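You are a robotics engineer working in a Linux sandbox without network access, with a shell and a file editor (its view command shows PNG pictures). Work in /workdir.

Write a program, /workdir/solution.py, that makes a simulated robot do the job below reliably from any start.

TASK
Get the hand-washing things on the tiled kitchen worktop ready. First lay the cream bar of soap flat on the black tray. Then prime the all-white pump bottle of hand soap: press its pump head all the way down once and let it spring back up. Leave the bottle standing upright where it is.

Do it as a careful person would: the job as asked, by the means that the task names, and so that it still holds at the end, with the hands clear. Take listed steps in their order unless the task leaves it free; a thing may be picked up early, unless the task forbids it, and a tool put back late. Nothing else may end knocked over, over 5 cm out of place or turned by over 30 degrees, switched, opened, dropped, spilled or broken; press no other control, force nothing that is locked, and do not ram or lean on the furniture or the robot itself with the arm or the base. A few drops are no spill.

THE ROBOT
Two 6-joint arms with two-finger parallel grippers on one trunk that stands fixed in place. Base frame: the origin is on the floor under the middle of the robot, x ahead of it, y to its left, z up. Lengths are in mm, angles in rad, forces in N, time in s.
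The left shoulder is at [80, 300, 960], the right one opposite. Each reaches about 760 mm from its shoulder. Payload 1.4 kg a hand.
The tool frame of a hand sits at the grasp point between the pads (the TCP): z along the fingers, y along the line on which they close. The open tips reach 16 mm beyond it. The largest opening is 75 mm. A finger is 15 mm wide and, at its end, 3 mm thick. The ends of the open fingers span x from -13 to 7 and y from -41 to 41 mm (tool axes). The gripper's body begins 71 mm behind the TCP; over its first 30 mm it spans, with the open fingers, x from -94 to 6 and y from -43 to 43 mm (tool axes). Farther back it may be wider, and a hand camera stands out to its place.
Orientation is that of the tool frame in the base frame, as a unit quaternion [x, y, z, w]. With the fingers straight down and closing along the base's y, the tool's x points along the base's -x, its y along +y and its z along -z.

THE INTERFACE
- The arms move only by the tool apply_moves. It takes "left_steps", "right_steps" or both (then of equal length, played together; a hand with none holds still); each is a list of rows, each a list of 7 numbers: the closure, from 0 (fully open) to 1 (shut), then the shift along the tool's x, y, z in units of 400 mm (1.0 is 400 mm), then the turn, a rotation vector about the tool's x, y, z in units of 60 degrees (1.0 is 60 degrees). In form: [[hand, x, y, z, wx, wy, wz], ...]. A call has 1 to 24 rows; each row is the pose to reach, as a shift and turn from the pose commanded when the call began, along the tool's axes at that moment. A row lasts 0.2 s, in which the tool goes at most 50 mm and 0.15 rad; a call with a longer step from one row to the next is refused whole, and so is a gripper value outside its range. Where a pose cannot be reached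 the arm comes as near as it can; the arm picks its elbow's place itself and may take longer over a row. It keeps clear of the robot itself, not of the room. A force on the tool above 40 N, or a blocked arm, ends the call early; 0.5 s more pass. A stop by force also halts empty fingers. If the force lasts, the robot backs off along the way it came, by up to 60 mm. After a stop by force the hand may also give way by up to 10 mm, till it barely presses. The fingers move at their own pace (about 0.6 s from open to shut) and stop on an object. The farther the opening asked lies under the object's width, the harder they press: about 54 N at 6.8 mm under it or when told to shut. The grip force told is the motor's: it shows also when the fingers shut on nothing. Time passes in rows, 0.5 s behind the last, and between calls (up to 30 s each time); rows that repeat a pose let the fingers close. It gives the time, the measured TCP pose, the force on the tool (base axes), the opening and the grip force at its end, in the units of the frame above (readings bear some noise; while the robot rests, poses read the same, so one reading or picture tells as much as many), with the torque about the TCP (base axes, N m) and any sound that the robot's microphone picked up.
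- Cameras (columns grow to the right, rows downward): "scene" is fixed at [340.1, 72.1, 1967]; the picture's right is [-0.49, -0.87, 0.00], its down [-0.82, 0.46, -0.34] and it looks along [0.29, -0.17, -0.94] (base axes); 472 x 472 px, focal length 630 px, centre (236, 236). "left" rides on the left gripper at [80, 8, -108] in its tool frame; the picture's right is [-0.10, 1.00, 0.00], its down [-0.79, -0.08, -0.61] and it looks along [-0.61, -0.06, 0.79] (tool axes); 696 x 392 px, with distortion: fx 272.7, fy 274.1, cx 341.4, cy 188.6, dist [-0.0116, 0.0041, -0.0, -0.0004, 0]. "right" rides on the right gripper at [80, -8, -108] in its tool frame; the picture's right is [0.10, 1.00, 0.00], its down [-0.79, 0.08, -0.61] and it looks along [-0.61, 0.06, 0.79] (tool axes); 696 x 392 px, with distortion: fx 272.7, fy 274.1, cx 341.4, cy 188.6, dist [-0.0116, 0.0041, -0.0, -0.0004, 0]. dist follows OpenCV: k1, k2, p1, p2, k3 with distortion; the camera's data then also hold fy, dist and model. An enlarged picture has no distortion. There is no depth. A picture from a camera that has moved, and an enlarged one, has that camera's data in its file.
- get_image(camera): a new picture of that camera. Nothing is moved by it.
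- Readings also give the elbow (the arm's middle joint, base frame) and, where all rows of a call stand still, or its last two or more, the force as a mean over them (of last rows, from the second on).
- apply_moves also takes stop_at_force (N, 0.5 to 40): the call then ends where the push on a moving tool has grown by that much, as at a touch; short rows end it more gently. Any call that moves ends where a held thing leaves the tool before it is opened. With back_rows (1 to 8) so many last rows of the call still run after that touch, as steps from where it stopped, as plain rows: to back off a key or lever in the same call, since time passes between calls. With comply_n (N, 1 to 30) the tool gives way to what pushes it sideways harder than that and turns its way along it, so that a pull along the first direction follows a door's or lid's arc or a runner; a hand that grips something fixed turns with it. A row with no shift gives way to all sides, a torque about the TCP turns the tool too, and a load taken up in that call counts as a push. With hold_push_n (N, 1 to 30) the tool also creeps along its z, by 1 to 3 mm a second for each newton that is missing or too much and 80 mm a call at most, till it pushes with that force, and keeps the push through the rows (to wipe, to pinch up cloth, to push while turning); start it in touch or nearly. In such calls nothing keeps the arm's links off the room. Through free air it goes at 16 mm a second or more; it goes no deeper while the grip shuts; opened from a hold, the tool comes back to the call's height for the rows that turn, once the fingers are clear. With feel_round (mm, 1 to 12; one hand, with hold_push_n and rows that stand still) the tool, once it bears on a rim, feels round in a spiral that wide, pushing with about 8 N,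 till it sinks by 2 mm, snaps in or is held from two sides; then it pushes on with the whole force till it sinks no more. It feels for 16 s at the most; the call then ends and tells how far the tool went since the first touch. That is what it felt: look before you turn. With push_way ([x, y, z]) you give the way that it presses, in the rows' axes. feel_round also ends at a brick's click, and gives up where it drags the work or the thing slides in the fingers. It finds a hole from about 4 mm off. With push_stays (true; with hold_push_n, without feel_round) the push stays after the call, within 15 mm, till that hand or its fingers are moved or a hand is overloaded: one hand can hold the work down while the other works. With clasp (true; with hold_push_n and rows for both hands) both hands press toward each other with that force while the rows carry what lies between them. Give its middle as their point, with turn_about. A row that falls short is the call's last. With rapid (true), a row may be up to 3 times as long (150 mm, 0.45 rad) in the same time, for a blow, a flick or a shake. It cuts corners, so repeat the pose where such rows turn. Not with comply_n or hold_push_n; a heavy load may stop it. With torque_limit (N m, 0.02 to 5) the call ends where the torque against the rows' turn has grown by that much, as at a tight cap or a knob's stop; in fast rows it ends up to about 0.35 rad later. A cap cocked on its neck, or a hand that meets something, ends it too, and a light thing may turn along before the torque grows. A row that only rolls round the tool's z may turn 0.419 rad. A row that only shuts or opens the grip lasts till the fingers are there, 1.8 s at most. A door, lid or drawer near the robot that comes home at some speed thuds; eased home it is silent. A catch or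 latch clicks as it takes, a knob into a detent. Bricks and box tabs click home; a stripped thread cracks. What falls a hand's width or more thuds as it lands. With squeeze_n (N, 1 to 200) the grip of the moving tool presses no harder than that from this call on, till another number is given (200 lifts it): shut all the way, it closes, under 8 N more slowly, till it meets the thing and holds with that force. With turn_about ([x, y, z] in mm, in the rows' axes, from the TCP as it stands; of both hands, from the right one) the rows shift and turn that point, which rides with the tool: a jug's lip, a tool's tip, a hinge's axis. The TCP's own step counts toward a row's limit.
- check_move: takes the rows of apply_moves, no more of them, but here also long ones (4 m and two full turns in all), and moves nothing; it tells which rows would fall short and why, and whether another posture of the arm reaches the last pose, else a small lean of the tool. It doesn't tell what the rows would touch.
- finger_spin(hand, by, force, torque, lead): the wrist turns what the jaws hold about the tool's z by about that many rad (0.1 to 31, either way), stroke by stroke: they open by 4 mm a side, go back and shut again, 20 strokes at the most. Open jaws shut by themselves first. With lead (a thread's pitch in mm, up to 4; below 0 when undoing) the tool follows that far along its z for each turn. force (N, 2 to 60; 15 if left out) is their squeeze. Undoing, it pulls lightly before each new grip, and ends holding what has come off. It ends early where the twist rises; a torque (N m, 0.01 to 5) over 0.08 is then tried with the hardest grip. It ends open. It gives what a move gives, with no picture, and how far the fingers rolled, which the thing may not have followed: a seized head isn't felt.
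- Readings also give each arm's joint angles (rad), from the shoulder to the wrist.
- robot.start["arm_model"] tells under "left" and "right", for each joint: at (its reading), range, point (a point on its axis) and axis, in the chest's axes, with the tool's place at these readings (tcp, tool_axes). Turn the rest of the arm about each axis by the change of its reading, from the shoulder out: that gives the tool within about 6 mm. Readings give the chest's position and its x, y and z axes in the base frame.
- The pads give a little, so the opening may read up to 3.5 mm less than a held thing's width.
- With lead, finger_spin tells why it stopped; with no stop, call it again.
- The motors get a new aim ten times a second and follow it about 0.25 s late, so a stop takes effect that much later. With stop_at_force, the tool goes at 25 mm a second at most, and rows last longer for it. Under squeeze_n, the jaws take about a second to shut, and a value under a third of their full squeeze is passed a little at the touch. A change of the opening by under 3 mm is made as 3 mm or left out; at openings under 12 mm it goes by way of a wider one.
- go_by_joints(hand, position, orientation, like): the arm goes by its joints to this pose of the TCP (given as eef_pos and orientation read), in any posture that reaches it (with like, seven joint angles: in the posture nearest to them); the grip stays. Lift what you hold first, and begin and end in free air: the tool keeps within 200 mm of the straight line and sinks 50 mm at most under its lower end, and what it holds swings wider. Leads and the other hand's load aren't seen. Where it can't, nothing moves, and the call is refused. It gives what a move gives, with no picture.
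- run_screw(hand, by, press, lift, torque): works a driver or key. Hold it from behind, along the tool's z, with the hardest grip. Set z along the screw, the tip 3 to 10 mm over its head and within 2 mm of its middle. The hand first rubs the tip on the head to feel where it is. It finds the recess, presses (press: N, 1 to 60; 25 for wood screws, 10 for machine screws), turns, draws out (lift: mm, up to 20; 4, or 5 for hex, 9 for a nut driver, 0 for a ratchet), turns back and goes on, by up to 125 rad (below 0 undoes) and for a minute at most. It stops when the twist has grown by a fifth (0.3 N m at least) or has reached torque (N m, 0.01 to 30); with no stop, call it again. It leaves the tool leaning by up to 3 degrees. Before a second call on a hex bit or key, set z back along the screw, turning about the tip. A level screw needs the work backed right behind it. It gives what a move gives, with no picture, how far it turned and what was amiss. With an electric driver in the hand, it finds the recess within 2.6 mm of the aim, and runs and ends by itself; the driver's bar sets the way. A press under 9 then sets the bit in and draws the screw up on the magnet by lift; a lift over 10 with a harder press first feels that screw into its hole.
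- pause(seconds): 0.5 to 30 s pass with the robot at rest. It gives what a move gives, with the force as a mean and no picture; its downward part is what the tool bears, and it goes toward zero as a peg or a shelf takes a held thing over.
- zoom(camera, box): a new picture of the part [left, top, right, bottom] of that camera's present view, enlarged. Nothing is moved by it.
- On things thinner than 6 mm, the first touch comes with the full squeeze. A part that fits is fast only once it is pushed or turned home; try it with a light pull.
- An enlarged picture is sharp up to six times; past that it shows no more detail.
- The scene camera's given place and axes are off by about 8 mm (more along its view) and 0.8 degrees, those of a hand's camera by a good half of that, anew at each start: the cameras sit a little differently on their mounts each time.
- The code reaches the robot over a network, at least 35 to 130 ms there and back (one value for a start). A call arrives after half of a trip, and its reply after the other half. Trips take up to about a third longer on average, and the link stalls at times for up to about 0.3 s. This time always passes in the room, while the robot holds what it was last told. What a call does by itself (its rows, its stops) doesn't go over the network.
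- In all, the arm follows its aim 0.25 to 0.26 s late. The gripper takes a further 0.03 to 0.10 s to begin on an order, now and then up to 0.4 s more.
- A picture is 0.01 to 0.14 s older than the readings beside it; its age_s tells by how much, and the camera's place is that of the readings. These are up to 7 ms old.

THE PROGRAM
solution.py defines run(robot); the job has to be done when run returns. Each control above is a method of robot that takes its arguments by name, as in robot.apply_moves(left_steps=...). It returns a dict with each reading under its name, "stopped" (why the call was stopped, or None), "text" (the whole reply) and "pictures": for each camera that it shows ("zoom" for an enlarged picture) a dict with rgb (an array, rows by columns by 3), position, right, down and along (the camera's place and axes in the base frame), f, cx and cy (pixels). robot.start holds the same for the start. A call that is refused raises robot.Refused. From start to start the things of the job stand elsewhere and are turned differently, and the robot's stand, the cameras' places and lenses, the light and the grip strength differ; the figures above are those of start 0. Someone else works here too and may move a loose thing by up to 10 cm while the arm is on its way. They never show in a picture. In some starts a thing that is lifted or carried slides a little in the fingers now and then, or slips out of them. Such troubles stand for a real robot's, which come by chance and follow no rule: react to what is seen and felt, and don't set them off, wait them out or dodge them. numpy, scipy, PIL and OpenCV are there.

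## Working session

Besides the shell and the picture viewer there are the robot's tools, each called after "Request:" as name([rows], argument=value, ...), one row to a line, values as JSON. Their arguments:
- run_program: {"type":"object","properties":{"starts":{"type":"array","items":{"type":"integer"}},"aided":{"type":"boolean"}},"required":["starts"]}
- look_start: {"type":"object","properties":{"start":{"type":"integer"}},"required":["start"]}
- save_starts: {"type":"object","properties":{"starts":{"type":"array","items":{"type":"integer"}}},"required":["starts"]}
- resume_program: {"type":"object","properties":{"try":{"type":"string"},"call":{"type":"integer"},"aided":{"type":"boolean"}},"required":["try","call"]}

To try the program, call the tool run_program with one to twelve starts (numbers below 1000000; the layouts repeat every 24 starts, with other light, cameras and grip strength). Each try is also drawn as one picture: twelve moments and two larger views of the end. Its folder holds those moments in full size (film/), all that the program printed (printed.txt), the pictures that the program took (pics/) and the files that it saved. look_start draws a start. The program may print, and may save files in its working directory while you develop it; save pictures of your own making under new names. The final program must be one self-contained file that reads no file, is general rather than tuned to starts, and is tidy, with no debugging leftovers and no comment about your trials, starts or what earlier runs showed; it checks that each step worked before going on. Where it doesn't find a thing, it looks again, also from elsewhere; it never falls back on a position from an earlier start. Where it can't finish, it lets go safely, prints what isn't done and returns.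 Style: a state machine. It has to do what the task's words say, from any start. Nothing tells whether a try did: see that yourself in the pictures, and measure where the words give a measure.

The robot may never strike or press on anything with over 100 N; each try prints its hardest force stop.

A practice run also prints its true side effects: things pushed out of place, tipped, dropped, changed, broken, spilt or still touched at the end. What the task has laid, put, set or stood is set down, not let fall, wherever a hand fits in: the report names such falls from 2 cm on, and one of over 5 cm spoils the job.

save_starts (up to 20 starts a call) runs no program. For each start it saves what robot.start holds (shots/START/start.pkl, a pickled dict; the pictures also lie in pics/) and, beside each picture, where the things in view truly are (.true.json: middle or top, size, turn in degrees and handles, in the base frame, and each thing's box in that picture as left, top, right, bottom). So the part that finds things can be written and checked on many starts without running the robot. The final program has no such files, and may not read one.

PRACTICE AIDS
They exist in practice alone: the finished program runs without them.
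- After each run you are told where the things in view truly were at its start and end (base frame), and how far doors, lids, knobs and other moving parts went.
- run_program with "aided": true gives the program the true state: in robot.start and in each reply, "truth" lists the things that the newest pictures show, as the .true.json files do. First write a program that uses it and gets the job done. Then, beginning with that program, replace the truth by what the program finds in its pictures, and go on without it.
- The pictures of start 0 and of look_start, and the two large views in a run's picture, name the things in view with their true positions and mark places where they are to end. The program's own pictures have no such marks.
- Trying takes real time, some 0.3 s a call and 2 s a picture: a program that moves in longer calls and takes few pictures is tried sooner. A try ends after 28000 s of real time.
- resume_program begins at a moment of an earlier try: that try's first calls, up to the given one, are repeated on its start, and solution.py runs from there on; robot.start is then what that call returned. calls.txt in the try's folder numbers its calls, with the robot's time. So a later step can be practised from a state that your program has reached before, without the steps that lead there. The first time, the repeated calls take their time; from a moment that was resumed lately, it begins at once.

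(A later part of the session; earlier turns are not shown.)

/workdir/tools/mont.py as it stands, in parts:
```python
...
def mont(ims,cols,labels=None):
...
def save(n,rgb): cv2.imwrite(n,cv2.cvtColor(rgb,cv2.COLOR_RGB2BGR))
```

Request:
run_program(starts=[0], aided=true)

```text
start 0: the program ran to its end; ended at 66 s after 46 calls; force stops 0; side effects: none; picture: runs/012_start0/film.png
truly, at the start (base frame, mm): bar of soap middle [654.0, 75.0, 892.0], turned -56.0 degrees; tea tray top [729.0, -204.0, 885.0], turned 86.0 degrees; hand soap pump middle [732.0, -162.0, 1050.0], slid to -0.0 (shut 0.0, open 13.0); left burner knob middle [507.0, -430.0, 780.0], turned to -0.0 degrees (shut 0.0, open 150.0); rear burner knob middle [507.0, -430.0, 700.0], turned to 0.0 degrees (shut 0.0, open 150.0); lacquer tray middle [729.0, -204.0, 889.0], turned 86.0 degrees; hand soap bottle middle [732.0, -154.0, 957.0], turned -3.0 degrees; chopstick drawer middle [702.0, -61.0, 767.0], slid to 0.0 (shut 0.0, open 400.0); right sink cupboard door middle [523.0, 448.0, 505.0], turned to 0.0 degrees (shut 0.0, open 100.0); fish grill drawer middle [602.0, -655.0, 704.0], slid to 0.0 (shut 0.0, open 320.0)
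truly, at the end (base frame, mm): bar of soap middle [628.0, 85.0, 892.0], turned -55.0 degrees; tea tray top [729.0, -204.0, 885.0], turned 87.0 degrees; hand soap pump middle [729.0, -162.0, 1050.0], slid to -0.0 (shut 0.0, open 13.0); left burner knob middle [507.0, -430.0, 780.0], turned to -0.0 degrees (shut 0.0, open 150.0); rear burner knob middle [507.0, -430.0, 700.0], turned to 0.0 degrees (shut 0.0, open 150.0); lacquer tray middle [729.0, -204.0, 889.0], turned 87.0 degrees; hand soap bottle middle [730.0, -154.0, 957.0], turned -4.0 degrees
truly, parts that move: hand soap pump slides from 0 (shut) to 13 (open) mm: -0 at the start, -0 to 2.1 on the way, -0 at the end; left burner knob turns from 0 (shut) to 150 (open) degrees: -0 at the start, -0 to -0 on the way, -0 at the end; rear burner knob turns from 0 (shut) to 150 (open) degrees: 0 at the start, 0 to 0 on the way, 0 at the end; chopstick drawer slides from 0 (shut) to 400 (open) mm: 0 at the start, 0 to 0 on the way, 0 at the end; right sink cupboard door turns from 0 (shut) to 100 (open) degrees: 0 at the start, 0 to 0 on the way, 0 at the end; fish grill drawer slides from 0 (shut) to 320 (open) mm: 0 at the start, 0 to 0 on the way, 0 at the end
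```

```bash
cd /workdir; cut -c1-260 runs/012_start0/trace.txt | grep -v "^go None" | grep -v "^3[0-9] " | awk '{print}' | sed 's/\.\([0-9][0-9]\)[0-9]*/.\1/g'
```

```text
move None 1.4 [398.1, -302.2, 982.3] tilt 0.4 F [-3.9, 0.3, -3.4]  op 0.0 []
move None 5.7 [746.2, -152.7, 1076.5] tilt 83.1 F [0.5, -0.4, 1.2] [-5.22, -1.08, -0.42] op 0.0 []
move None 8.5 [745.6, -152.2, 1038.8] tilt 82.3 F [-0.7, -0.3, 1.6] [0.44, -0.24, 2.37] op 0.0 []
A stopped in row 11 (right hand): the arm was blocked (hand on something outside); the commanded pose is now the measured one 11.3 [752.3, -149.7, 1032.3] tilt 85.9 F [-4.6, -1.6, 2.4]  op 0.0 []
['stopped in row 11 (right hand): the arm was blocked (hand on something outside); the commanded pose is now the measured one']
   pump 2.1 {'name': 'hand soap bottle', 'centre': [739.0, -153.0, 959.0], 'size': [50.0, 50.0, 144.0], 'yaw': -4.0, 'tilt': 5, 'foot_top_z': [885.0, 1033.0]}
21 299.63 0.82
22 311.83 0.86
23 323.86 0.90
24 335.72 0.94
25 347.41 0.97
26 358.91 1.01
27 370.22 1.05
28 381.34 1.09
29 392.27 1.13
move None 12.3 [750.0, -149.5, 1040.5] tilt 79.7 F [-5.9, -1.2, -3.2]  op 0.0 []
move None 13.7 [630.7, -175.5, 1038.0] tilt 78.4 F [4.2, 0.9, 0.8]  op 0.0 []
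move stopped in row 11 (right hand): the arm was blocked; the commanded pose is now the measured one 17.7 [713.6, -158.1, 1050.9] tilt 62.6 F [8.1, 1.8, 1.0]  op 0.0 ['right hand out of reach, approached as far as the arm canrow 10 (row 10: the arm is stretche
move stopped in row 6 (right hand): the arm was blocked; the commanded pose is now the measured one 20.0 [731.4, -153.9, 1081.0] tilt 70.8 F [5.4, 1.5, 1.7] [0.3, 0.12, 1.13] op 0.0 []
A stopped in row 24 (right hand): the arm was blocked (hand on something outside); the commanded pose is now the measured one 25.9 [653.1, -171.2, 881.1] tilt 35.3 F [0.6, -0.3, 0.1]  op 0.0 []
['stopped in row 24 (right hand): the arm was blocked (hand on something outside); the commanded pose is now the measured one']
   pump -0.0 {'name': 'hand soap bottle', 'centre': [730.0, -154.0, 957.0], 'size': [50.0, 50.0, 144.0], 'yaw': -4.0, 'tilt': 0, 'foot_top_z': [885.0, 1029.0]}
21 263.27 0.76
22 273.68 0.80
23 283.92 0.83
24 294.00 0.87
25 303.90 0.91
26 313.63 0.94
27 323.19 0.98
28 332.56 1.01
29 341.75 1.05
move None 26.9 [642.2, -173.4, 908.7] tilt 32.1 F [2.5, 1.1, 0.5]  op 0.0 ["right hand out of reach, approached as far as the arm canrow 2 (row 2: the arm can't take that pose from this posture; short by 6.0 mm and 0.0 rad)"]
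move None 28.4 [525.1, -197.1, 916.2] tilt 33.9 F [0.9, -0.6, 0.2]  op 0.0 []
move None 30.9 [396.9, 299.6, 988.5] tilt 0.6 F [-4.0, 0.0, -2.1]  op 0.0 []
move None 33.2 [637.6, 87.0, 945.6] tilt 46.7 F [-5.5, 1.6, -1.4] [-3.54, 0.75, -0.32] op 0.0 []
move None 34.9 [639.7, 86.0, 928.4] tilt 47.2 F [6.5, -2.4, 2.4] [7.67, -3.14, 2.56] op 0.0 []
B None 40.2 [607.5, 97.9, 927.8] tilt 47.7 F [-5.4, 2.5, -1.9]  op 0.0 []
3.5 {'name': 'bar of soap', 'centre': [644.0, 79.0, 892.0], 'size': [75.0, 48.0, 24.0], 'yaw': -56.0, 'tilt': 0, 'foot_top_z': [880.0, 904.0]}
move None 41.3 [602.8, 99.5, 974.9] tilt 45.8 F [-5.4, 2.3, -3.7]  op 0.0 []
move None 44.8 [625.8, 90.1, 944.0] tilt 46.7 F [5.2, -1.8, 1.2] [6.33, -2.34, 1.38] op 0.0 []
move None 46.6 [627.1, 88.6, 931.9] tilt 47.5 F [3.9, -1.5, 1.9] [3.59, -1.39, 1.61] op 0.0 []
B None 51.9 [599.7, 99.1, 928.1] tilt 47.9 F [-0.4, 0.1, -1.1]  op 0.0 []
8 {'name': 'bar of soap', 'centre': [628.0, 85.0, 892.0], 'size': [75.0, 48.0, 24.0], 'yaw': -55.0, 'tilt': 0, 'foot_top_z': [880.0, 904.0]}
move None 53.1 [596.8, 101.0, 976.9] tilt 46.7 F [-5.3, 2.4, -3.9]  op 0.0 []
move None 56.5 [610.7, 93.6, 954.3] tilt 47.3 F [-0.1, 0.7, 2.2] [0.19, -0.75, 1.72] op 0.0 []
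move None 58.7 [610.9, 94.6, 927.3] tilt 47.1 F [-5.2, 1.7, 0.5] [-5.21, 1.88, 0.4] op 0.0 []
B None 63.9 [583.1, 104.5, 927.2] tilt 48.4 F [-3.5, 1.1, -0.8]  op 0.0 []
14 {'name': 'bar of soap', 'centre': [628.0, 85.0, 892.0], 'size': [75.0, 48.0, 24.0], 'yaw': -55.0, 'tilt': 0, 'foot_top_z': [880.0, 904.0]}
move None 65.0 [578.3, 106.6, 968.0] tilt 45.2 F [-5.0, 2.1, -3.3]  op 0.0 []
```

```bash
cd /workdir && ls && cat kin.py && cat xp.py
```

```text
__pycache__
kin.py
pics
reg.py
runs
shots
solution.py
start0
tools
view
xp.py
import numpy as np
from scipy.spatial.transform import Rotation as Rot
J=[0,1,3,4,5,6]
def rot(axis,a):
    x,y,z=axis; K=np.array([[0,-z,y],[z,0,-x],[-y,x,0.]])
    return np.eye(3)+np.sin(a)*K+(1-np.cos(a))*K@K
class Kin:
    def __init__(s,start,hand):
        m=start['arm_model'][hand]; c=np.array(start['chest position'],float)
        s.at=np.array(m['at'])[J]; s.lim=np.array(m['range'])[J]
        s.pt=np.array(m['point'])[J]+c; ax=np.array(m['axis'])[J]; s.ax=ax/np.linalg.norm(ax,axis=1)[:,None]
        s.p0=np.array(m['tcp'])+c; s.R0=Rot.from_matrix(np.array(m['tool_axes']).T).as_matrix()
    def chain(s,q):
        R=np.eye(3); t=np.zeros(3); P=[];A=[]
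        for i in range(6):
            P.append(R@s.pt[i]+t); A.append(R@s.ax[i])
            r=rot(s.ax[i],q[i]-s.at[i]); t=t+R@(s.pt[i]-r@s.pt[i]); R=R@r
        return R@s.p0+t,R@s.R0,np.array(P),np.array(A)
    def fk(s,q): return s.chain(q)[:2]
    def ik(s,p,R,q0=None,it=60,margin=0.0):
        q=(s.at if q0 is None else np.array(q0,float)).copy()
        for k in range(it):
            pp,RR,P,A=s.chain(q)
            e=np.r_[p-pp,200*Rot.from_matrix(R@RR.T).as_rotvec()]
            if np.abs(e).max()<0.2: return q,0.
            Jm=np.vstack([np.cross(A,pp-P).T,200*A.T])
            dq=Jm.T@np.linalg.solve(Jm@Jm.T+100*np.eye(6),e)
            dq*=min(1,0.4/np.abs(dq).max())
            q=np.clip(q+dq,s.lim[:,0]+margin,s.lim[:,1]-margin)
        return q,float(np.linalg.norm(e))
def pose(az,tilt,roll=0.):
    """az: heading, tilt from vertical (deg), roll about tool z"""
    az,tilt,roll=np.radians([az,tilt,roll])
    z=np.array([np.sin(tilt)*np.cos(az),np.sin(tilt)*np.sin(az),-np.cos(tilt)])
    y=np.array([-np.sin(az),np.cos(az),0.]); x=np.cross(y,z)
    return np.c_[x,y,z]@rot([0,0,1],roll)
import pickle,numpy as np
from kin import *
np.set_printoptions(precision=2,suppress=True,linewidth=200)
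class X:
    def __init__(s,robot):
        s.r=robot; s.last=dict(robot.start); s.LOG=[('start',robot.start)]
        s.K={h:Kin(robot.start,h) for h in('left','right')}; s.cl={'left':0,'right':0}
    def up(s,tag,r,h=None):
        s.LOG.append((tag,r)); s.last.update({k:v for k,v in r.items() if k!='pictures'})
        if h: say(tag,r['stopped'],r['clock'],r[h+'_eef_pos'],'tilt %.1f'%np.degrees(np.arccos(-s.pose(h)[1][2,2])),'F',r[h+'_force'],r.get(h+'_mean force',''),'op',r[h+'_opening'],[k+str(r[k]) for k in r if 'reach' in k or 'sound' in k])
        return r
    def pose(s,h): return np.array(s.last[h+'_eef_pos']),Rot.from_quat(s.last[h+'_orientation']).as_matrix()
    def go(s,h,p,R):
        return s.up('go',s.r.go_by_joints(hand=h,position=list(map(float,p)),orientation=Rot.from_matrix(R).as_quat().tolist()),h)
    def move(s,h,p,R=None,step=30,cl=None,hold=0,**kw):
        p0,R0=s.pose(h); R=R0 if R is None else R
        if cl is not None: s.cl[h]=cl
        d=R0.T@(np.array(p)-p0); w=Rot.from_matrix(R0.T@R).as_rotvec()
        n=int(max(1,np.ceil(np.linalg.norm(d)/step),np.ceil(np.linalg.norm(w)/0.12)))
        rows=[[s.cl[h],*(d*k/n/400),*(w*k/n/(np.pi/3))] for k in list(range(1,n+1))+[n]*hold]
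        return s.up('move',s.r.apply_moves(**{h+'_steps':[[float(v) for v in r] for r in rows]},**kw),h)
    def shift(s,h,d,**kw): return s.move(h,s.pose(h)[0]+d,**kw)
    def img(s,c): return s.up('img',s.r.get_image(camera=c))['pictures'][c]
    def zoom(s,c,box): return s.up('zoom',s.r.zoom(camera=c,box=[float(b) for b in box]))['pictures']['zoom']
    def zoomat(s,p,half):
        c=s.r.start['pictures']['scene']; u=proj(c,p); hw=half*c['f']/((np.array(p)-c['position'])@c['along'])
        u=np.clip(u,hw,472-hw)
        return s.zoom('scene',[u[0]-hw,u[1]-hw,u[0]+hw,u[1]+hw])
    def save(s): pickle.dump(s.LOG,open('log.pkl','wb'))
def proj(c,p):
    d=np.asarray(p,float)-c['position']; z=d@c['along']
    return np.stack([c['cx']+c['f']*(d@c['right'])/z,c['cy']+c.get('fy',c['f'])*(d@c['down'])/z],-1)
def truth(r,name):
    t=r.get('truth')
    if isinstance(t,dict):
        t=[x for v in t.values() for x in (v if isinstance(v,list) else v.get('things',[]) if isinstance(v,dict) else [])]
    for x in t or []:
        if x['name']==name: return x
def azim(h,p): return np.degrees(np.arctan2(p[1]-(300 if h=='left' else -300),p[0]-60))
def say(*a):
    with open('trace.txt','a') as f: print(*a,file=f)
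KP=np.array([80,80,80,10,10,10.])*1000
def pressrows(x,h,forces,pt=(4,0,12.),cl=1,drop=None):
    K=x.K[h]; q=np.array(x.last[h+'_joint angles'])[J]; p0,R0,P,A=K.chain(q)
    c=p0+R0@pt; Jv=np.cross(A,c-P); rows=[]
    for i,F in enumerate(forces):
        d=0 if drop is None else drop[i]
        qq=K.ik(p0-[0,0,d],R0,q)[0] if d else q
        p,R=K.fk(qq+Jv@[0,0,-F]/KP)
        rows.append([cl,*map(float,R0.T@(p-p0)/400),*map(float,Rot.from_matrix(R0.T@R).as_rotvec()/(np.pi/3))])
    return rows
def extra(r): return [l for l in r['text'].split('\n') if not l.startswith(('left_','right_','chest','clock','stops')) and 'allow a turn' not in l]
def pathrows(x,h,items,pt=(4,0,14.),cl=1):
    """items: (shift, force down)"""
    K=x.K[h]; q=np.array(x.last[h+'_joint angles'])[J]; p0,R0=K.fk(q); rows=[]
    for d,F in items:
        q=K.ik(p0+d,R0,q)[0]; p,R,P,A=K.chain(q); Jv=np.cross(A,p+R@pt-P)
        p,R=K.fk(q+Jv@[0,0,-F]/KP)
        rows.append([cl,*map(float,R0.T@(p-p0)/400),*map(float,Rot.from_matrix(R0.T@R).as_rotvec()/(np.pi/3))])
    return rows
```

```bash
cd /workdir && cat reg.py && cat solution.py && cat tools/fitjoint.py && cat tools/mont.py && ls runs shots tools
```

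```text
import numpy as np,cv2
from scipy.spatial.transform import Rotation as Rot
from scipy.optimize import least_squares
TOP=880.
class Cam:
    def __init__(s,pic):
        s.rgb=pic['rgb']; s.p=np.array(pic['position'],float)
        s.R=Rot.from_matrix(np.c_[pic['right'],pic['down'],pic['along']]).as_matrix()
        s.f=np.array([pic['f'],pic.get('fy',pic['f'])]); s.c=np.array([pic['cx'],pic['cy']])-0.5
        s.k=np.array(pic.get('dist',[0]*5),float)
    def moved(s,p,R):
        import copy
        c=copy.copy(s); c.p=p; c.R=R; return c
    def project(s,P):
        d=(np.asarray(P,float)-s.p)@s.R; z=np.maximum(d[...,2:],1.); n=d[...,:2]/z
        r2=np.minimum((n**2).sum(-1,keepdims=True),4)
        return n*(1+s.k[0]*r2+s.k[1]*r2*r2)*s.f+s.c
    def ray(s,uv):
        m=(np.asarray(uv,float)-s.c)/s.f; n=m
        for _ in range(4):
            r2=(n**2).sum(-1,keepdims=True); n=m/(1+s.k[0]*r2+s.k[1]*r2*r2)
        return np.concatenate([n,np.ones_like(n[...,:1])],-1)@s.R.T
    def onplane(s,uv,z):
        d=s.ray(uv); return s.p+d*((z-s.p[2])/d[...,2:])
X0,X1,Y0,Y1=480,1100,-480,420
def grid(z,res=1.):
    x,y=np.meshgrid(np.arange(X0,X1,res),np.arange(Y0,Y1,res),indexing='ij')
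    return np.stack([x,y,np.full_like(x,z)],-1)
def warp(cam,P,img=None):
    uv=cam.project(P).astype(np.float32); h,w=cam.rgb.shape[:2]
    ok=(uv[...,0]>0)&(uv[...,0]<w-1)&(uv[...,1]>0)&(uv[...,1]<h-1)
    return cv2.remap(cam.rgb if img is None else img,uv[...,0],uv[...,1],cv2.INTER_LINEAR),ok
def ortho(cams,z=TOP):
    P=grid(z); out=np.zeros(P.shape[:2]+(3,),np.uint8)
    for c in sorted(cams,key=lambda c:c.f[0]):
        im,ok=warp(c,P); out[ok]=im[ok]
    return out
def feat(im,s0=1.5,s1=9):
    L=np.log(im.astype(np.float32)+20); f=L[...,2]-0.5*(L[...,0]+L[...,1])
    return cv2.GaussianBlur(f,(0,0),s0)-cv2.GaussianBlur(f,(0,0),s1)
RES=1.5
def chroma(rgb):
    L=np.log(rgb.astype(np.float32)+12); return L[...,2]-0.5*(L[...,0]+L[...,1])
def bandpass(f,ok):
    w=ok.astype(np.float32); g=lambda s: cv2.GaussianBlur(f*w,(0,0),s/RES)/np.maximum(cv2.GaussianBlur(w,(0,0),s/RES),1e-3)
    return (g(1.5)-g(10))*w
class TileMap:
    def __init__(s,cams):
        s.P=grid(TOP,RES); f=np.zeros(s.P.shape[:2],np.float32); ok=np.zeros(f.shape,bool)
        for c in sorted(cams,key=lambda c:c.f[0]):
            im,k=warp(c,s.P,chroma(c.rgb)); f[k]=bandpass(im,k)[k]; ok|=k
        s.f=f; s.ok=ok
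    def matches(s,cam,ch,search,reach=330,half=15,every=11):
        d=s.P-cam.p; near=(np.hypot(d[...,0],d[...,1])<min(reach,5.5*(cam.p[2]-TOP)))&(d@cam.R[:,2]>20)
        im,ok=warp(cam,s.P,ch); ok&=near; f=bandpass(im,ok)
        full=cv2.blur(ok.astype(np.float32),(2*half+1,)*2,borderType=cv2.BORDER_CONSTANT)>0.9
        n=int(search/RES); ref=np.pad(s.f,n); A=[];B=[]
        for i,j in np.argwhere(full[::every,::every])*every:
            t=f[i-half:i+half+1,j-half:j+half+1]
            if t.shape!=(2*half+1,)*2 or t.std()<0.008: continue
            m=cv2.matchTemplate(ref[i-half:i+half+1+2*n,j-half:j+half+1+2*n],t,cv2.TM_CCOEFF_NORMED)
            a,b=np.unravel_index(m.argmax(),m.shape)
            if m[a,b]<0.55 or not(0<a<2*n and 0<b<2*n): continue
            pk=lambda l,c,r: 0.5*(l-r)/min(l-2*c+r,-1e-6)
            A.append(s.P[i,j]); B.append(s.P[i,j]+RES*np.array([a-n+pk(*m[a-1:a+2,b]),b-n+pk(*m[a,b-1:b+2]),0]))
        return np.array(A).reshape(-1,3),np.array(B).reshape(-1,3)
    def fit(s,cam,prior,A,B,tol,rng):
        """pose that carries the rays through A onto B"""
        rays=(A-cam.p)@cam.R
        def land(p,R):
            d=rays@R.T; return p+d*((TOP-p[2])/np.minimum(d[:,2:],-1e-3))
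        n=rays[:,:2]/rays[:,2:]; best=None
        for _ in range(250):
            k=rng.choice(len(A),3,replace=False)
            try: cnt,rv,tv=cv2.solveP3P(B[k]-cam.p,n[k].copy(),np.eye(3),None,cv2.SOLVEPNP_AP3P)
            except cv2.error: continue
            for r,t in zip(rv,tv):
                R=cv2.Rodrigues(r)[0].T; p=cam.p-R@t.ravel()
                if not np.linalg.norm(p-prior.p)<70 or np.trace(R.T@prior.R)<1+2*np.cos(np.radians(13)): continue
                inl=np.linalg.norm(land(p,R)-B,axis=1)<tol
                if best is None or inl.sum()>best[0].sum(): best=inl,p,R
        if best is None or best[0].sum()<6: return None,0
        inl,p,R=best
        def res(v): return (land(p+v[:3],Rot.from_rotvec(v[3:]/150).as_matrix()@R)-B)[inl,:2].ravel()
        v=least_squares(res,np.zeros(6),loss='soft_l1',f_scale=tol/4).x
        return cam.moved(p+v[:3],Rot.from_rotvec(v[3:]/150).as_matrix()@R),int(inl.sum())
    def locate(s,cam):
        ch=chroma(cam.rgb); rng=np.random.default_rng(0); best=(None,0,0)
        for dp,dz in((0,0),(4,0),(-4,0),(0,-15),(0,15),(4,-15),(-4,15),(8,0),(-8,0)):
            c=cam.moved(cam.p+[0,0,dz],cam.R@Rot.from_rotvec([np.radians(dp),0,0]).as_matrix())
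            for search,tol in((50,5),(14,3),(6,1.5)):
                A,B=s.matches(c,ch,search)
                c,n=s.fit(c,cam,A,B,tol,rng) if len(A)>=6 else (None,0)
                if c is None: break
            if n>best[1]: best=(c,n,len(A))
            if n>=25 and n>0.6*len(A): break
        return best
import sys
sys.path.insert(0,'/workdir')
from xp import *
def run(robot):
    x=X(robot); h='right'
    x.shift(h,[0,0,100],cl=1)
    def rep(r):
        say(extra(r)); x.img(h); say('   pump',truth(x.last,'hand soap pump')['now'],truth(x.last,'hand soap bottle'))
    for t,off in((82,[20,-15,-24]),(66,[13,-16,-19])):
        pump=np.array([727.8,-136.7,1057])+off
        az=azim(h,pump); R=pose(az,t); u=np.array([np.cos(np.radians(az)),np.sin(np.radians(az)),0])
        b=0 if t>70 else 12
        x.go(h,pump-u*150+[0,0,50],R)
        x.move(h,pump-u*b+[0,0,30],R,step=15,hold=2)
        x.move(h,pump-u*b+[0,0,3],R,step=5,hold=2); x.img(h)
        F=[3,6,9,12,15,18]+list(range(19,37))
        rows=pressrows(x,h,F,drop=np.minimum(13,np.array(F)))
        r=x.up('A',robot.apply_moves(right_steps=rows),h); rep(r)
        for f,w in zip(F,rows): say(f,np.linalg.norm(w[1:4])*400,np.linalg.norm(w[4:])*np.pi/3) if f>20 else 0
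        x.shift(h,[0,0,40]); x.shift(h,-u*120)
    x.go(h,[400,-300,1000],pose(0,30))
    h='left'; x.shift(h,[0,0,100],cl=1)
    for F in(3.5,8,14):
        x.img('scene'); c=np.array(truth(x.last,'bar of soap')['centre'])+[-9,7,16]
        az=azim(h,c); R=pose(az,47); tip=np.array([4,0,16.]); u=np.array([np.cos(np.radians(az)),np.sin(np.radians(az)),0])
        x.go(h,c+[0,0,50]-R@tip,R); x.move(h,c+[0,0,25]-R@tip,R,hold=2); x.move(h,c+[0,0,7]-R@tip,R,step=5,hold=2); x.img(h)
        it=[(u*0,F*k/5) for k in range(1,6)]+[(-u*k*3.,F) for k in range(1,13)]+[(-u*36,F*k/5) for k in (5,4,3,2,1,0)]
        x.up('B',robot.apply_moves(left_steps=pathrows(x,h,it)),h); x.img(h); say(F,truth(x.last,'bar of soap'))
        x.shift(h,[0,0,60]); x.go(h,[450,250,1000],pose(0,30))
    x.save()
import sys,pickle; sys.path[:0]=['/workdir','/workdir/tools']
from regtest import *
np.set_printoptions(precision=2)
for run in sys.argv[1:]:
    start,out=analyse(run,show=False)
    pickle.dump((start,out),open(f'/workdir/runs/{run}/reg.pkl','wb'))
    for h in('left','right'):
        K=Kin(start,h); D=[o for o in out if o[0]==h and o[6]>=20]
        def res(v):
            r=[]
            for _,q,p,R,pt,Rt,n in D:
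                p0,R0=K.fk(q); p1,R1=K.fk(q+np.radians(v[:6]))
                pm=p+p1-p0+R1@v[6:9]+v[12:15]; Rm=R1@R0.T@R@Rot.from_rotvec(np.radians(v[9:12])).as_matrix()
                r.append(np.r_[pt-pm,3*np.degrees(Rot.from_matrix(Rt@Rm.T).as_rotvec())])
            return np.r_[np.ravel(r),v[:6]/5,v[6:9]/4,v[9:12]/.5,v[12:15]/10]
        s=least_squares(res,np.zeros(15),loss='soft_l1'); r=res(s.x)[:-15].reshape(-1,6)
        print(run,h,len(D),'off',s.x[:6],'mount',s.x[6:12],'scene',s.x[12:],'\n    rms',r.std(0),'raw mean',np.mean([o[4]-o[2] for o in D],0),'sd',np.std([o[4]-o[2] for o in D],0))
import pickle,sys,numpy as np,cv2
def mont(ims,cols,labels=None):
    h=max(i.shape[0] for i in ims); w=max(i.shape[1] for i in ims)
    rows=(len(ims)+cols-1)//cols
    M=np.zeros((rows*h,cols*w,3),np.uint8)
    for k,i in enumerate(ims):
        i=np.ascontiguousarray(i).copy()
        if labels: cv2.putText(i,str(labels[k]),(4,18),0,0.6,(255,0,255),2)
        M[k//cols*h:k//cols*h+i.shape[0],k%cols*w:k%cols*w+i.shape[1]]=i
    return M
def save(n,rgb): cv2.imwrite(n,cv2.cvtColor(rgb,cv2.COLOR_RGB2BGR))
runs:
003_start0
004_start0
005_start0
006_start0
007_start0
007_start17
007_start22
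008_start0
009_start0
010_start0
011_start0
012_start0

shots:
0
1
10
11
12
13
14
15
16
17
18
19
2
20
21
22
23
24
25
26
27
28
29
3
30
31
32
33
34
35
36
37
38
39
4
5
6
7
8
9

tools:
fitjoint.py
mont.py
regtest.py
```

View /workdir/start0/pics/000_scene.png

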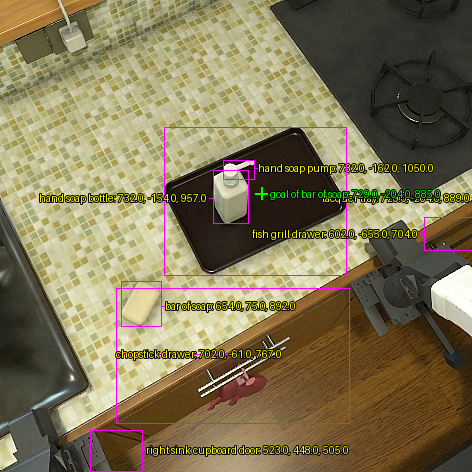

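```bash
cd /workdir && ls shots/0 shots/0/pics view runs/012_start0 runs/012_start0/pics && cat shots/0/pics/*scene.true.json && cat runs/012_start0/trace.txt | cut -c1-260 && cat tools/regtest.py
```

```text
runs/012_start0:
calls.txt
film
film.png
log.pkl
pics
printed.txt
solution.py
trace.txt

runs/012_start0/pics:
000_left.json
000_left.png
000_right.json
000_right.png
000_scene.json
000_scene.png
006_right.json
006_right.png
009_right.json
009_right.png
016_right.json
016_right.png
019_right.json
019_right.png
024_scene.json
024_scene.png
028_left.json
028_left.png
031_left.json
031_left.png
034_scene.json
034_scene.png
038_left.json
038_left.png
041_left.json
041_left.png
044_scene.json
044_scene.png
048_left.json
048_left.png
051_left.json
051_left.png

shots/0:
pics
start.pkl

shots/0/pics:
000_left.json
000_left.png
000_left.true.json
000_right.json
000_right.png
000_right.true.json
000_scene.json
000_scene.png
000_scene.true.json

view:
a.png
b.png
m0.png
m1.png
{"time_s": 0.0, "things": [{"name": "bar of soap", "centre": [654.0, 75.0, 892.0], "size": [75.0, 48.0, 24.0], "yaw": -56.0, "tilt": 0, "foot_top_z": [880.0, 904.0], "box": [121, 281, 161, 326]}, {"name": "tea tray", "top": [729.0, -204.0, 885.0], "size": [290.0, 190.0], "yaw": 86.0}, {"name": "hand soap pump", "centre": [732.0, -162.0, 1050.0], "handles": [[732.0, -154.0, 1057.0]], "moves": "slides", "axis": [0.0, 0.0, -1.0], "now": -0.0, "shut_open": [0.0, 13.0], "box": [223, 160, 254, 179]}, {"name": "left burner knob", "centre": [507.0, -430.0, 780.0], "handles": [[500.0, -430.0, 780.0]], "moves": "turns", "axis": [1.0, 0.0, 0.0], "pivot": [515.0, -430.0, 780.0], "now": -0.0, "shut_open": [0.0, 150.0]}, {"name": "rear burner knob", "centre": [507.0, -430.0, 700.0], "handles": [[500.0, -430.0, 700.0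]], "moves": "turns", "axis": [1.0, 0.0, 0.0], "pivot": [515.0, -430.0, 700.0], "now": 0.0, "shut_open": [0.0, 150.0]}, {"name": "lacquer tray", "centre": [729.0, -204.0, 889.0], "size": [300.0, 200.0, 18.0], "yaw": 86.0, "tilt": 0, "foot_top_z": [880.0, 898.0], "box": [164, 127, 346, 275]}, {"name": "hand soap bottle", "centre": [732.0, -154.0, 957.0], "size": [50.0, 50.0, 144.0], "yaw": -3.0, "tilt": 0, "foot_top_z": [885.0, 1029.0], "box": [213, 170, 248, 223]}, {"name": "chopstick drawer", "centre": [702.0, -61.0, 767.0], "handles": [[482.0, -40.0, 785.0]], "moves": "slides", "axis": [-1.0, 0.0, 0.0], "now": 0.0, "shut_open": [0.0, 400.0], "box": [116, 288, 349, 423]}, {"name": "right sink cupboard door", "centre": [523.0, 448.0, 505.0], "handles": [[482.0, 588.0, 735.0]], "moves": "turns", "axis": [0.0, 0.0, 1.0], "pivot": [515.0, 255.0, 0.0], "now": 0.0, "shut_open": [0.0, 100.0], "box": [90, 430, 142, 471]}, {"name": "fish grill drawer", "centre": [602.0, -655.0, 704.0], "handles": [[487.0, -655.0, 685.0]], "moves": "slides", "axis": [-1.0, 0.0, 0.0], "now": 0.0, "shut_open": [0.0, 320.0], "box": [424, 217, 472, 250]}]}move None 1.4 [398.1, -302.2, 982.3] tilt 0.4 F [-3.9, 0.3, -3.4]  op 0.0 []
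go None 2.8 [602.9, -183.1, 1080.3] tilt 81.7 F [7.7, 1.2, 0.3]  op 0.0 []
move None 5.7 [746.2, -152.7, 1076.5] tilt 83.1 F [0.5, -0.4, 1.2] [-5.22, -1.08, -0.42] op 0.0 []
move None 8.5 [745.6, -152.2, 1038.8] tilt 82.3 F [-0.7, -0.3, 1.6] [0.44, -0.24, 2.37] op 0.0 []
A stopped in row 11 (right hand): the arm was blocked (hand on something outside); the commanded pose is now the measured one 11.3 [752.3, -149.7, 1032.3] tilt 85.9 F [-4.6, -1.6, 2.4]  op 0.0 []
['stopped in row 11 (right hand): the arm was blocked (hand on something outside); the commanded pose is now the measured one']
   pump 2.1 {'name': 'hand soap bottle', 'centre': [739.0, -153.0, 959.0], 'size': [50.0, 50.0, 144.0], 'yaw': -4.0, 'tilt': 5, 'foot_top_z': [885.0, 1033.0]}
21 299.63057454815555 0.8228400108360286
22 311.83330583313926 0.8620230695173353
23 323.8671075998446 0.9012061281984519
24 335.72754813692956 0.9403891868793756
25 347.4102751654105 0.9795722455601025
26 358.9110180221339 1.0187553042406299
27 370.2255898409073 1.0579383629209538
28 381.3498897291018 1.097121421601071
29 392.279904938302 1.136304480280979
30 403.0117130281383 1.1754875389606734
31 413.54148402286125 1.2146705976401517
32 423.865482560572 1.2538536563194091
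33 433.98007003528784 1.2930367149984427
34 443.8817067322753 1.3322197736772494
35 453.56695395727826 1.3714028323558238
36 463.032476160482 1.4105858910341647
move None 12.3 [750.0, -149.5, 1040.5] tilt 79.7 F [-5.9, -1.2, -3.2]  op 0.0 []
move None 13.7 [630.7, -175.5, 1038.0] tilt 78.4 F [4.2, 0.9, 0.8]  op 0.0 []
go None 14.7 [595.7, -182.9, 1080.9] tilt 65.7 F [4.9, 0.9, 0.5]  op 0.0 []
move stopped in row 11 (right hand): the arm was blocked; the commanded pose is now the measured one 17.7 [713.6, -158.1, 1050.9] tilt 62.6 F [8.1, 1.8, 1.0]  op 0.0 ['right hand out of reach, approached as far as the arm canrow 10 (row 10: the arm is stretche
move stopped in row 6 (right hand): the arm was blocked; the commanded pose is now the measured one 20.0 [731.4, -153.9, 1081.0] tilt 70.8 F [5.4, 1.5, 1.7] [0.3, 0.12, 1.13] op 0.0 []
A stopped in row 24 (right hand): the arm was blocked (hand on something outside); the commanded pose is now the measured one 25.9 [653.1, -171.2, 881.1] tilt 35.3 F [0.6, -0.3, 0.1]  op 0.0 []
['stopped in row 24 (right hand): the arm was blocked (hand on something outside); the commanded pose is now the measured one']
   pump -0.0 {'name': 'hand soap bottle', 'centre': [730.0, -154.0, 957.0], 'size': [50.0, 50.0, 144.0], 'yaw': -4.0, 'tilt': 0, 'foot_top_z': [885.0, 1029.0]}
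21 263.2748721606561 0.764576000046295
22 273.683692064552 0.8009631823263185
23 283.92762407293867 0.8373503646208017
24 294.00349975582736 0.8737375469288544
25 303.90821946400376 0.9101247292495773
26 313.63875381857287 0.9465119115820619
27 323.19214521517495 0.9828990939253907
28 332.5655093397605 1.0192862762786328
29 341.75603669393416 1.0556734586408487
30 350.76099412872003 1.092060641011086
31 359.5777263862048 1.1284478233883808
32 368.20365764902994 1.1648350057717543
33 376.6362930980744 1.2012221881602174
34 384.87322047899903 1.2376093705527644
35 392.9121116786141 1.2739965529483752
36 400.75072431226965 1.3103837353460162
move None 26.9 [642.2, -173.4, 908.7] tilt 32.1 F [2.5, 1.1, 0.5]  op 0.0 ["right hand out of reach, approached as far as the arm canrow 2 (row 2: the arm can't take that pose from this posture; short by 6.0 mm and 0.0 rad)"]
move None 28.4 [525.1, -197.1, 916.2] tilt 33.9 F [0.9, -0.6, 0.2]  op 0.0 []
go None 29.5 [403.0, -300.2, 1005.2] tilt 31.8 F [-2.0, 1.5, 0.3]  op 0.0 []
move None 30.9 [396.9, 299.6, 988.5] tilt 0.6 F [-4.0, 0.0, -2.1]  op 0.0 []
go None 32.0 [634.4, 81.3, 975.0] tilt 47.3 F [-8.5, 1.8, -2.3]  op 0.0 []
move None 33.2 [637.6, 87.0, 945.6] tilt 46.7 F [-5.5, 1.6, -1.4] [-3.54, 0.75, -0.32] op 0.0 []
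move None 34.9 [639.7, 86.0, 928.4] tilt 47.2 F [6.5, -2.4, 2.4] [7.67, -3.14, 2.56] op 0.0 []
B None 40.2 [607.5, 97.9, 927.8] tilt 47.7 F [-5.4, 2.5, -1.9]  op 0.0 []
3.5 {'name': 'bar of soap', 'centre': [644.0, 79.0, 892.0], 'size': [75.0, 48.0, 24.0], 'yaw': -56.0, 'tilt': 0, 'foot_top_z': [880.0, 904.0]}
move None 41.3 [602.8, 99.5, 974.9] tilt 45.8 F [-5.4, 2.3, -3.7]  op 0.0 []
go None 42.4 [452.0, 248.1, 1001.2] tilt 30.3 F [-0.5, 0.4, -0.2]  op 0.0 []
go None 43.7 [624.6, 91.3, 971.9] tilt 46.8 F [-7.6, 2.8, -3.2]  op 0.0 []
move None 44.8 [625.8, 90.1, 944.0] tilt 46.7 F [5.2, -1.8, 1.2] [6.33, -2.34, 1.38] op 0.0 []
move None 46.6 [627.1, 88.6, 931.9] tilt 47.5 F [3.9, -1.5, 1.9] [3.59, -1.39, 1.61] op 0.0 []
B None 51.9 [599.7, 99.1, 928.1] tilt 47.9 F [-0.4, 0.1, -1.1]  op 0.0 []
8 {'name': 'bar of soap', 'centre': [628.0, 85.0, 892.0], 'size': [75.0, 48.0, 24.0], 'yaw': -55.0, 'tilt': 0, 'foot_top_z': [880.0, 904.0]}
move None 53.1 [596.8, 101.0, 976.9] tilt 46.7 F [-5.3, 2.4, -3.9]  op 0.0 []
go None 54.2 [452.6, 249.9, 1002.2] tilt 30.5 F [2.3, -0.8, 1.1]  op 0.0 []
go None 55.3 [610.0, 97.4, 974.7] tilt 47.2 F [-9.4, 3.1, -2.1]  op 0.0 []
move None 56.5 [610.7, 93.6, 954.3] tilt 47.3 F [-0.1, 0.7, 2.2] [0.19, -0.75, 1.72] op 0.0 []
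move None 58.7 [610.9, 94.6, 927.3] tilt 47.1 F [-5.2, 1.7, 0.5] [-5.21, 1.88, 0.4] op 0.0 []
B None 63.9 [583.1, 104.5, 927.2] tilt 48.4 F [-3.5, 1.1, -0.8]  op 0.0 []
14 {'name': 'bar of soap', 'centre': [628.0, 85.0, 892.0], 'size': [75.0, 48.0, 24.0], 'yaw': -55.0, 'tilt': 0, 'foot_top_z': [880.0, 904.0]}
move None 65.0 [578.3, 106.6, 968.0] tilt 45.2 F [-5.0, 2.1, -3.3]  op 0.0 []
go None 66.0 [451.6, 249.4, 1001.2] tilt 30.4 F [4.6, -1.6, 2.3]  op 0.0 []
import sys,pickle,time; sys.path[:0]=['/workdir','/workdir/tools']
from reg import *; from kin import *
np.set_printoptions(precision=1,suppress=True,linewidth=200)
def analyse(run,show=True):
    L=pickle.load(open(f'/workdir/runs/{run}/log.pkl','rb')); out=[]
    M=TileMap([Cam(r['pictures']['zoom']) for t,r in L if t=='zoom'][:4]+[Cam(L[0][1]['pictures']['scene'])])
    last={}
    for t,r in L:
        last.update(r)
        for h in('left','right'):
            if t=='img' and h in r['pictures']:
                cam=Cam(r['pictures'][h]); t0=time.time(); c,n,m=M.locate(cam)
                p=np.array(last[h+'_eef_pos']); R=Rot.from_quat(last[h+'_orientation']).as_matrix(); q=np.array(last[h+'_joint angles'])[J]
                if c is None:
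                    if show: print(h,p,'fail',round(time.time()-t0,1))
                    continue
                D=c.R@cam.R.T; pt=c.p+D@(p-cam.p)
                out.append((h,q,p,R,pt,D@R,n))
                if show: print(h[0],p,'tilt %.0f'%np.degrees(np.arccos(-R[2,2])),n,m,'%.1fs'%(time.time()-t0),'dTCP',pt-p,'drot(tool)',np.degrees(R.T@Rot.from_matrix(D).as_rotvec()),'dcam',c.p-cam.p)
    return L[0][1],out
if __name__=='__main__':
    for r in sys.argv[1:]: print(r); analyse(r)
```

```bash
cd /workdir && python3 -c "
import sys; sys.path[:0]=['tools']
from mont import *
ims=[cv2.imread(f'runs/012_start0/pics/{n}_left.png')[:,:,::-1] for n in ('028','031','038','041','048','051')]
save('view/a.png',mont(ims,2))
"
python3 - <<'E'
import json,numpy as np
for s in range(24):
    T={t['name']:t for t in json.load(open(f'/workdir/shots/{s}/pics/000_scene.true.json'))['things']}
    a=T['bar of soap'];b=T['lacquer tray'];c=T['hand soap bottle']
    print(s,'soap',a['centre'],a['yaw'],'tray',b['centre'][:2],b['yaw'],'bottle',c['centre'][:2],c['yaw'], [k for k in T if not any(w in k for w in('drawer','door','knob','tray','soap'))])
E
```

```text
0 soap [654.0, 75.0, 892.0] -56.0 tray [729.0, -204.0] 86.0 bottle [732.0, -154.0] -3.0 []
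1 soap [548.0, 132.0, 893.0] -11.0 tray [726.0, -115.0] -106.0 bottle [712.0, -163.0] 164.0 []
2 soap [627.0, 86.0, 892.0] -134.0 tray [636.0, -260.0] -77.0 bottle [647.0, -309.0] -167.0 []
3 soap [633.0, 73.0, 892.0] 159.0 tray [655.0, -214.0] -99.0 bottle [647.0, -263.0] 171.0 []
4 soap [648.0, 49.0, 892.0] 23.0 tray [637.0, -198.0] -61.0 bottle [662.0, -242.0] -150.0 []
5 soap [551.0, 111.0, 893.0] 147.0 tray [652.0, -134.0] 30.0 bottle [695.0, -109.0] -60.0 []
6 soap [663.0, 4.0, 892.0] -63.0 tray [630.0, -183.0] 175.0 bottle [580.0, -178.0] 85.0 []
7 soap [662.0, 118.0, 892.0] -5.0 tray [701.0, -107.0] -91.0 bottle [700.0, -157.0] 179.0 []
8 soap [769.0, 171.0, 892.0] -94.0 tray [623.0, -199.0] -55.0 bottle [652.0, -240.0] -145.0 []
9 soap [769.0, -13.0, 892.0] -118.0 tray [644.0, -248.0] 88.0 bottle [645.0, -198.0] -1.0 []
10 soap [688.0, 63.0, 892.0] 122.0 tray [672.0, -284.0] 111.0 bottle [654.0, -237.0] 21.0 []
11 soap [679.0, 39.0, 892.0] 127.0 tray [636.0, -213.0] -6.0 bottle [686.0, -219.0] -96.0 []
12 soap [632.0, 170.0, 892.0] 79.0 tray [685.0, -177.0] 114.0 bottle [665.0, -131.0] 24.0 []
13 soap [658.0, 71.0, 892.0] 37.0 tray [687.0, -121.0] -180.0 bottle [637.0, -121.0] 90.0 []
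14 soap [765.0, 109.0, 892.0] -111.0 tray [699.0, -100.0] -10.0 bottle [748.0, -108.0] -100.0 []
15 soap [587.0, 75.0, 892.0] 114.0 tray [742.0, -166.0] 110.0 bottle [725.0, -119.0] 20.0 []
16 soap [623.0, 64.0, 892.0] 139.0 tray [739.0, -241.0] 87.0 bottle [742.0, -191.0] -3.0 []
17 soap [576.0, 88.0, 892.0] 91.0 tray [783.0, -122.0] -117.0 bottle [760.0, -166.0] 153.0 []
18 soap [627.0, -74.0, 892.0] -48.0 tray [653.0, -277.0] -177.0 bottle [603.0, -280.0] 93.0 []
19 soap [681.0, 184.0, 894.0] -147.0 tray [659.0, -89.0] 153.0 bottle [615.0, -67.0] 63.0 []Traceback (most recent call last):
  File "<stdin>", line 4, in <module>
KeyError: 'hand soap bottle'
```

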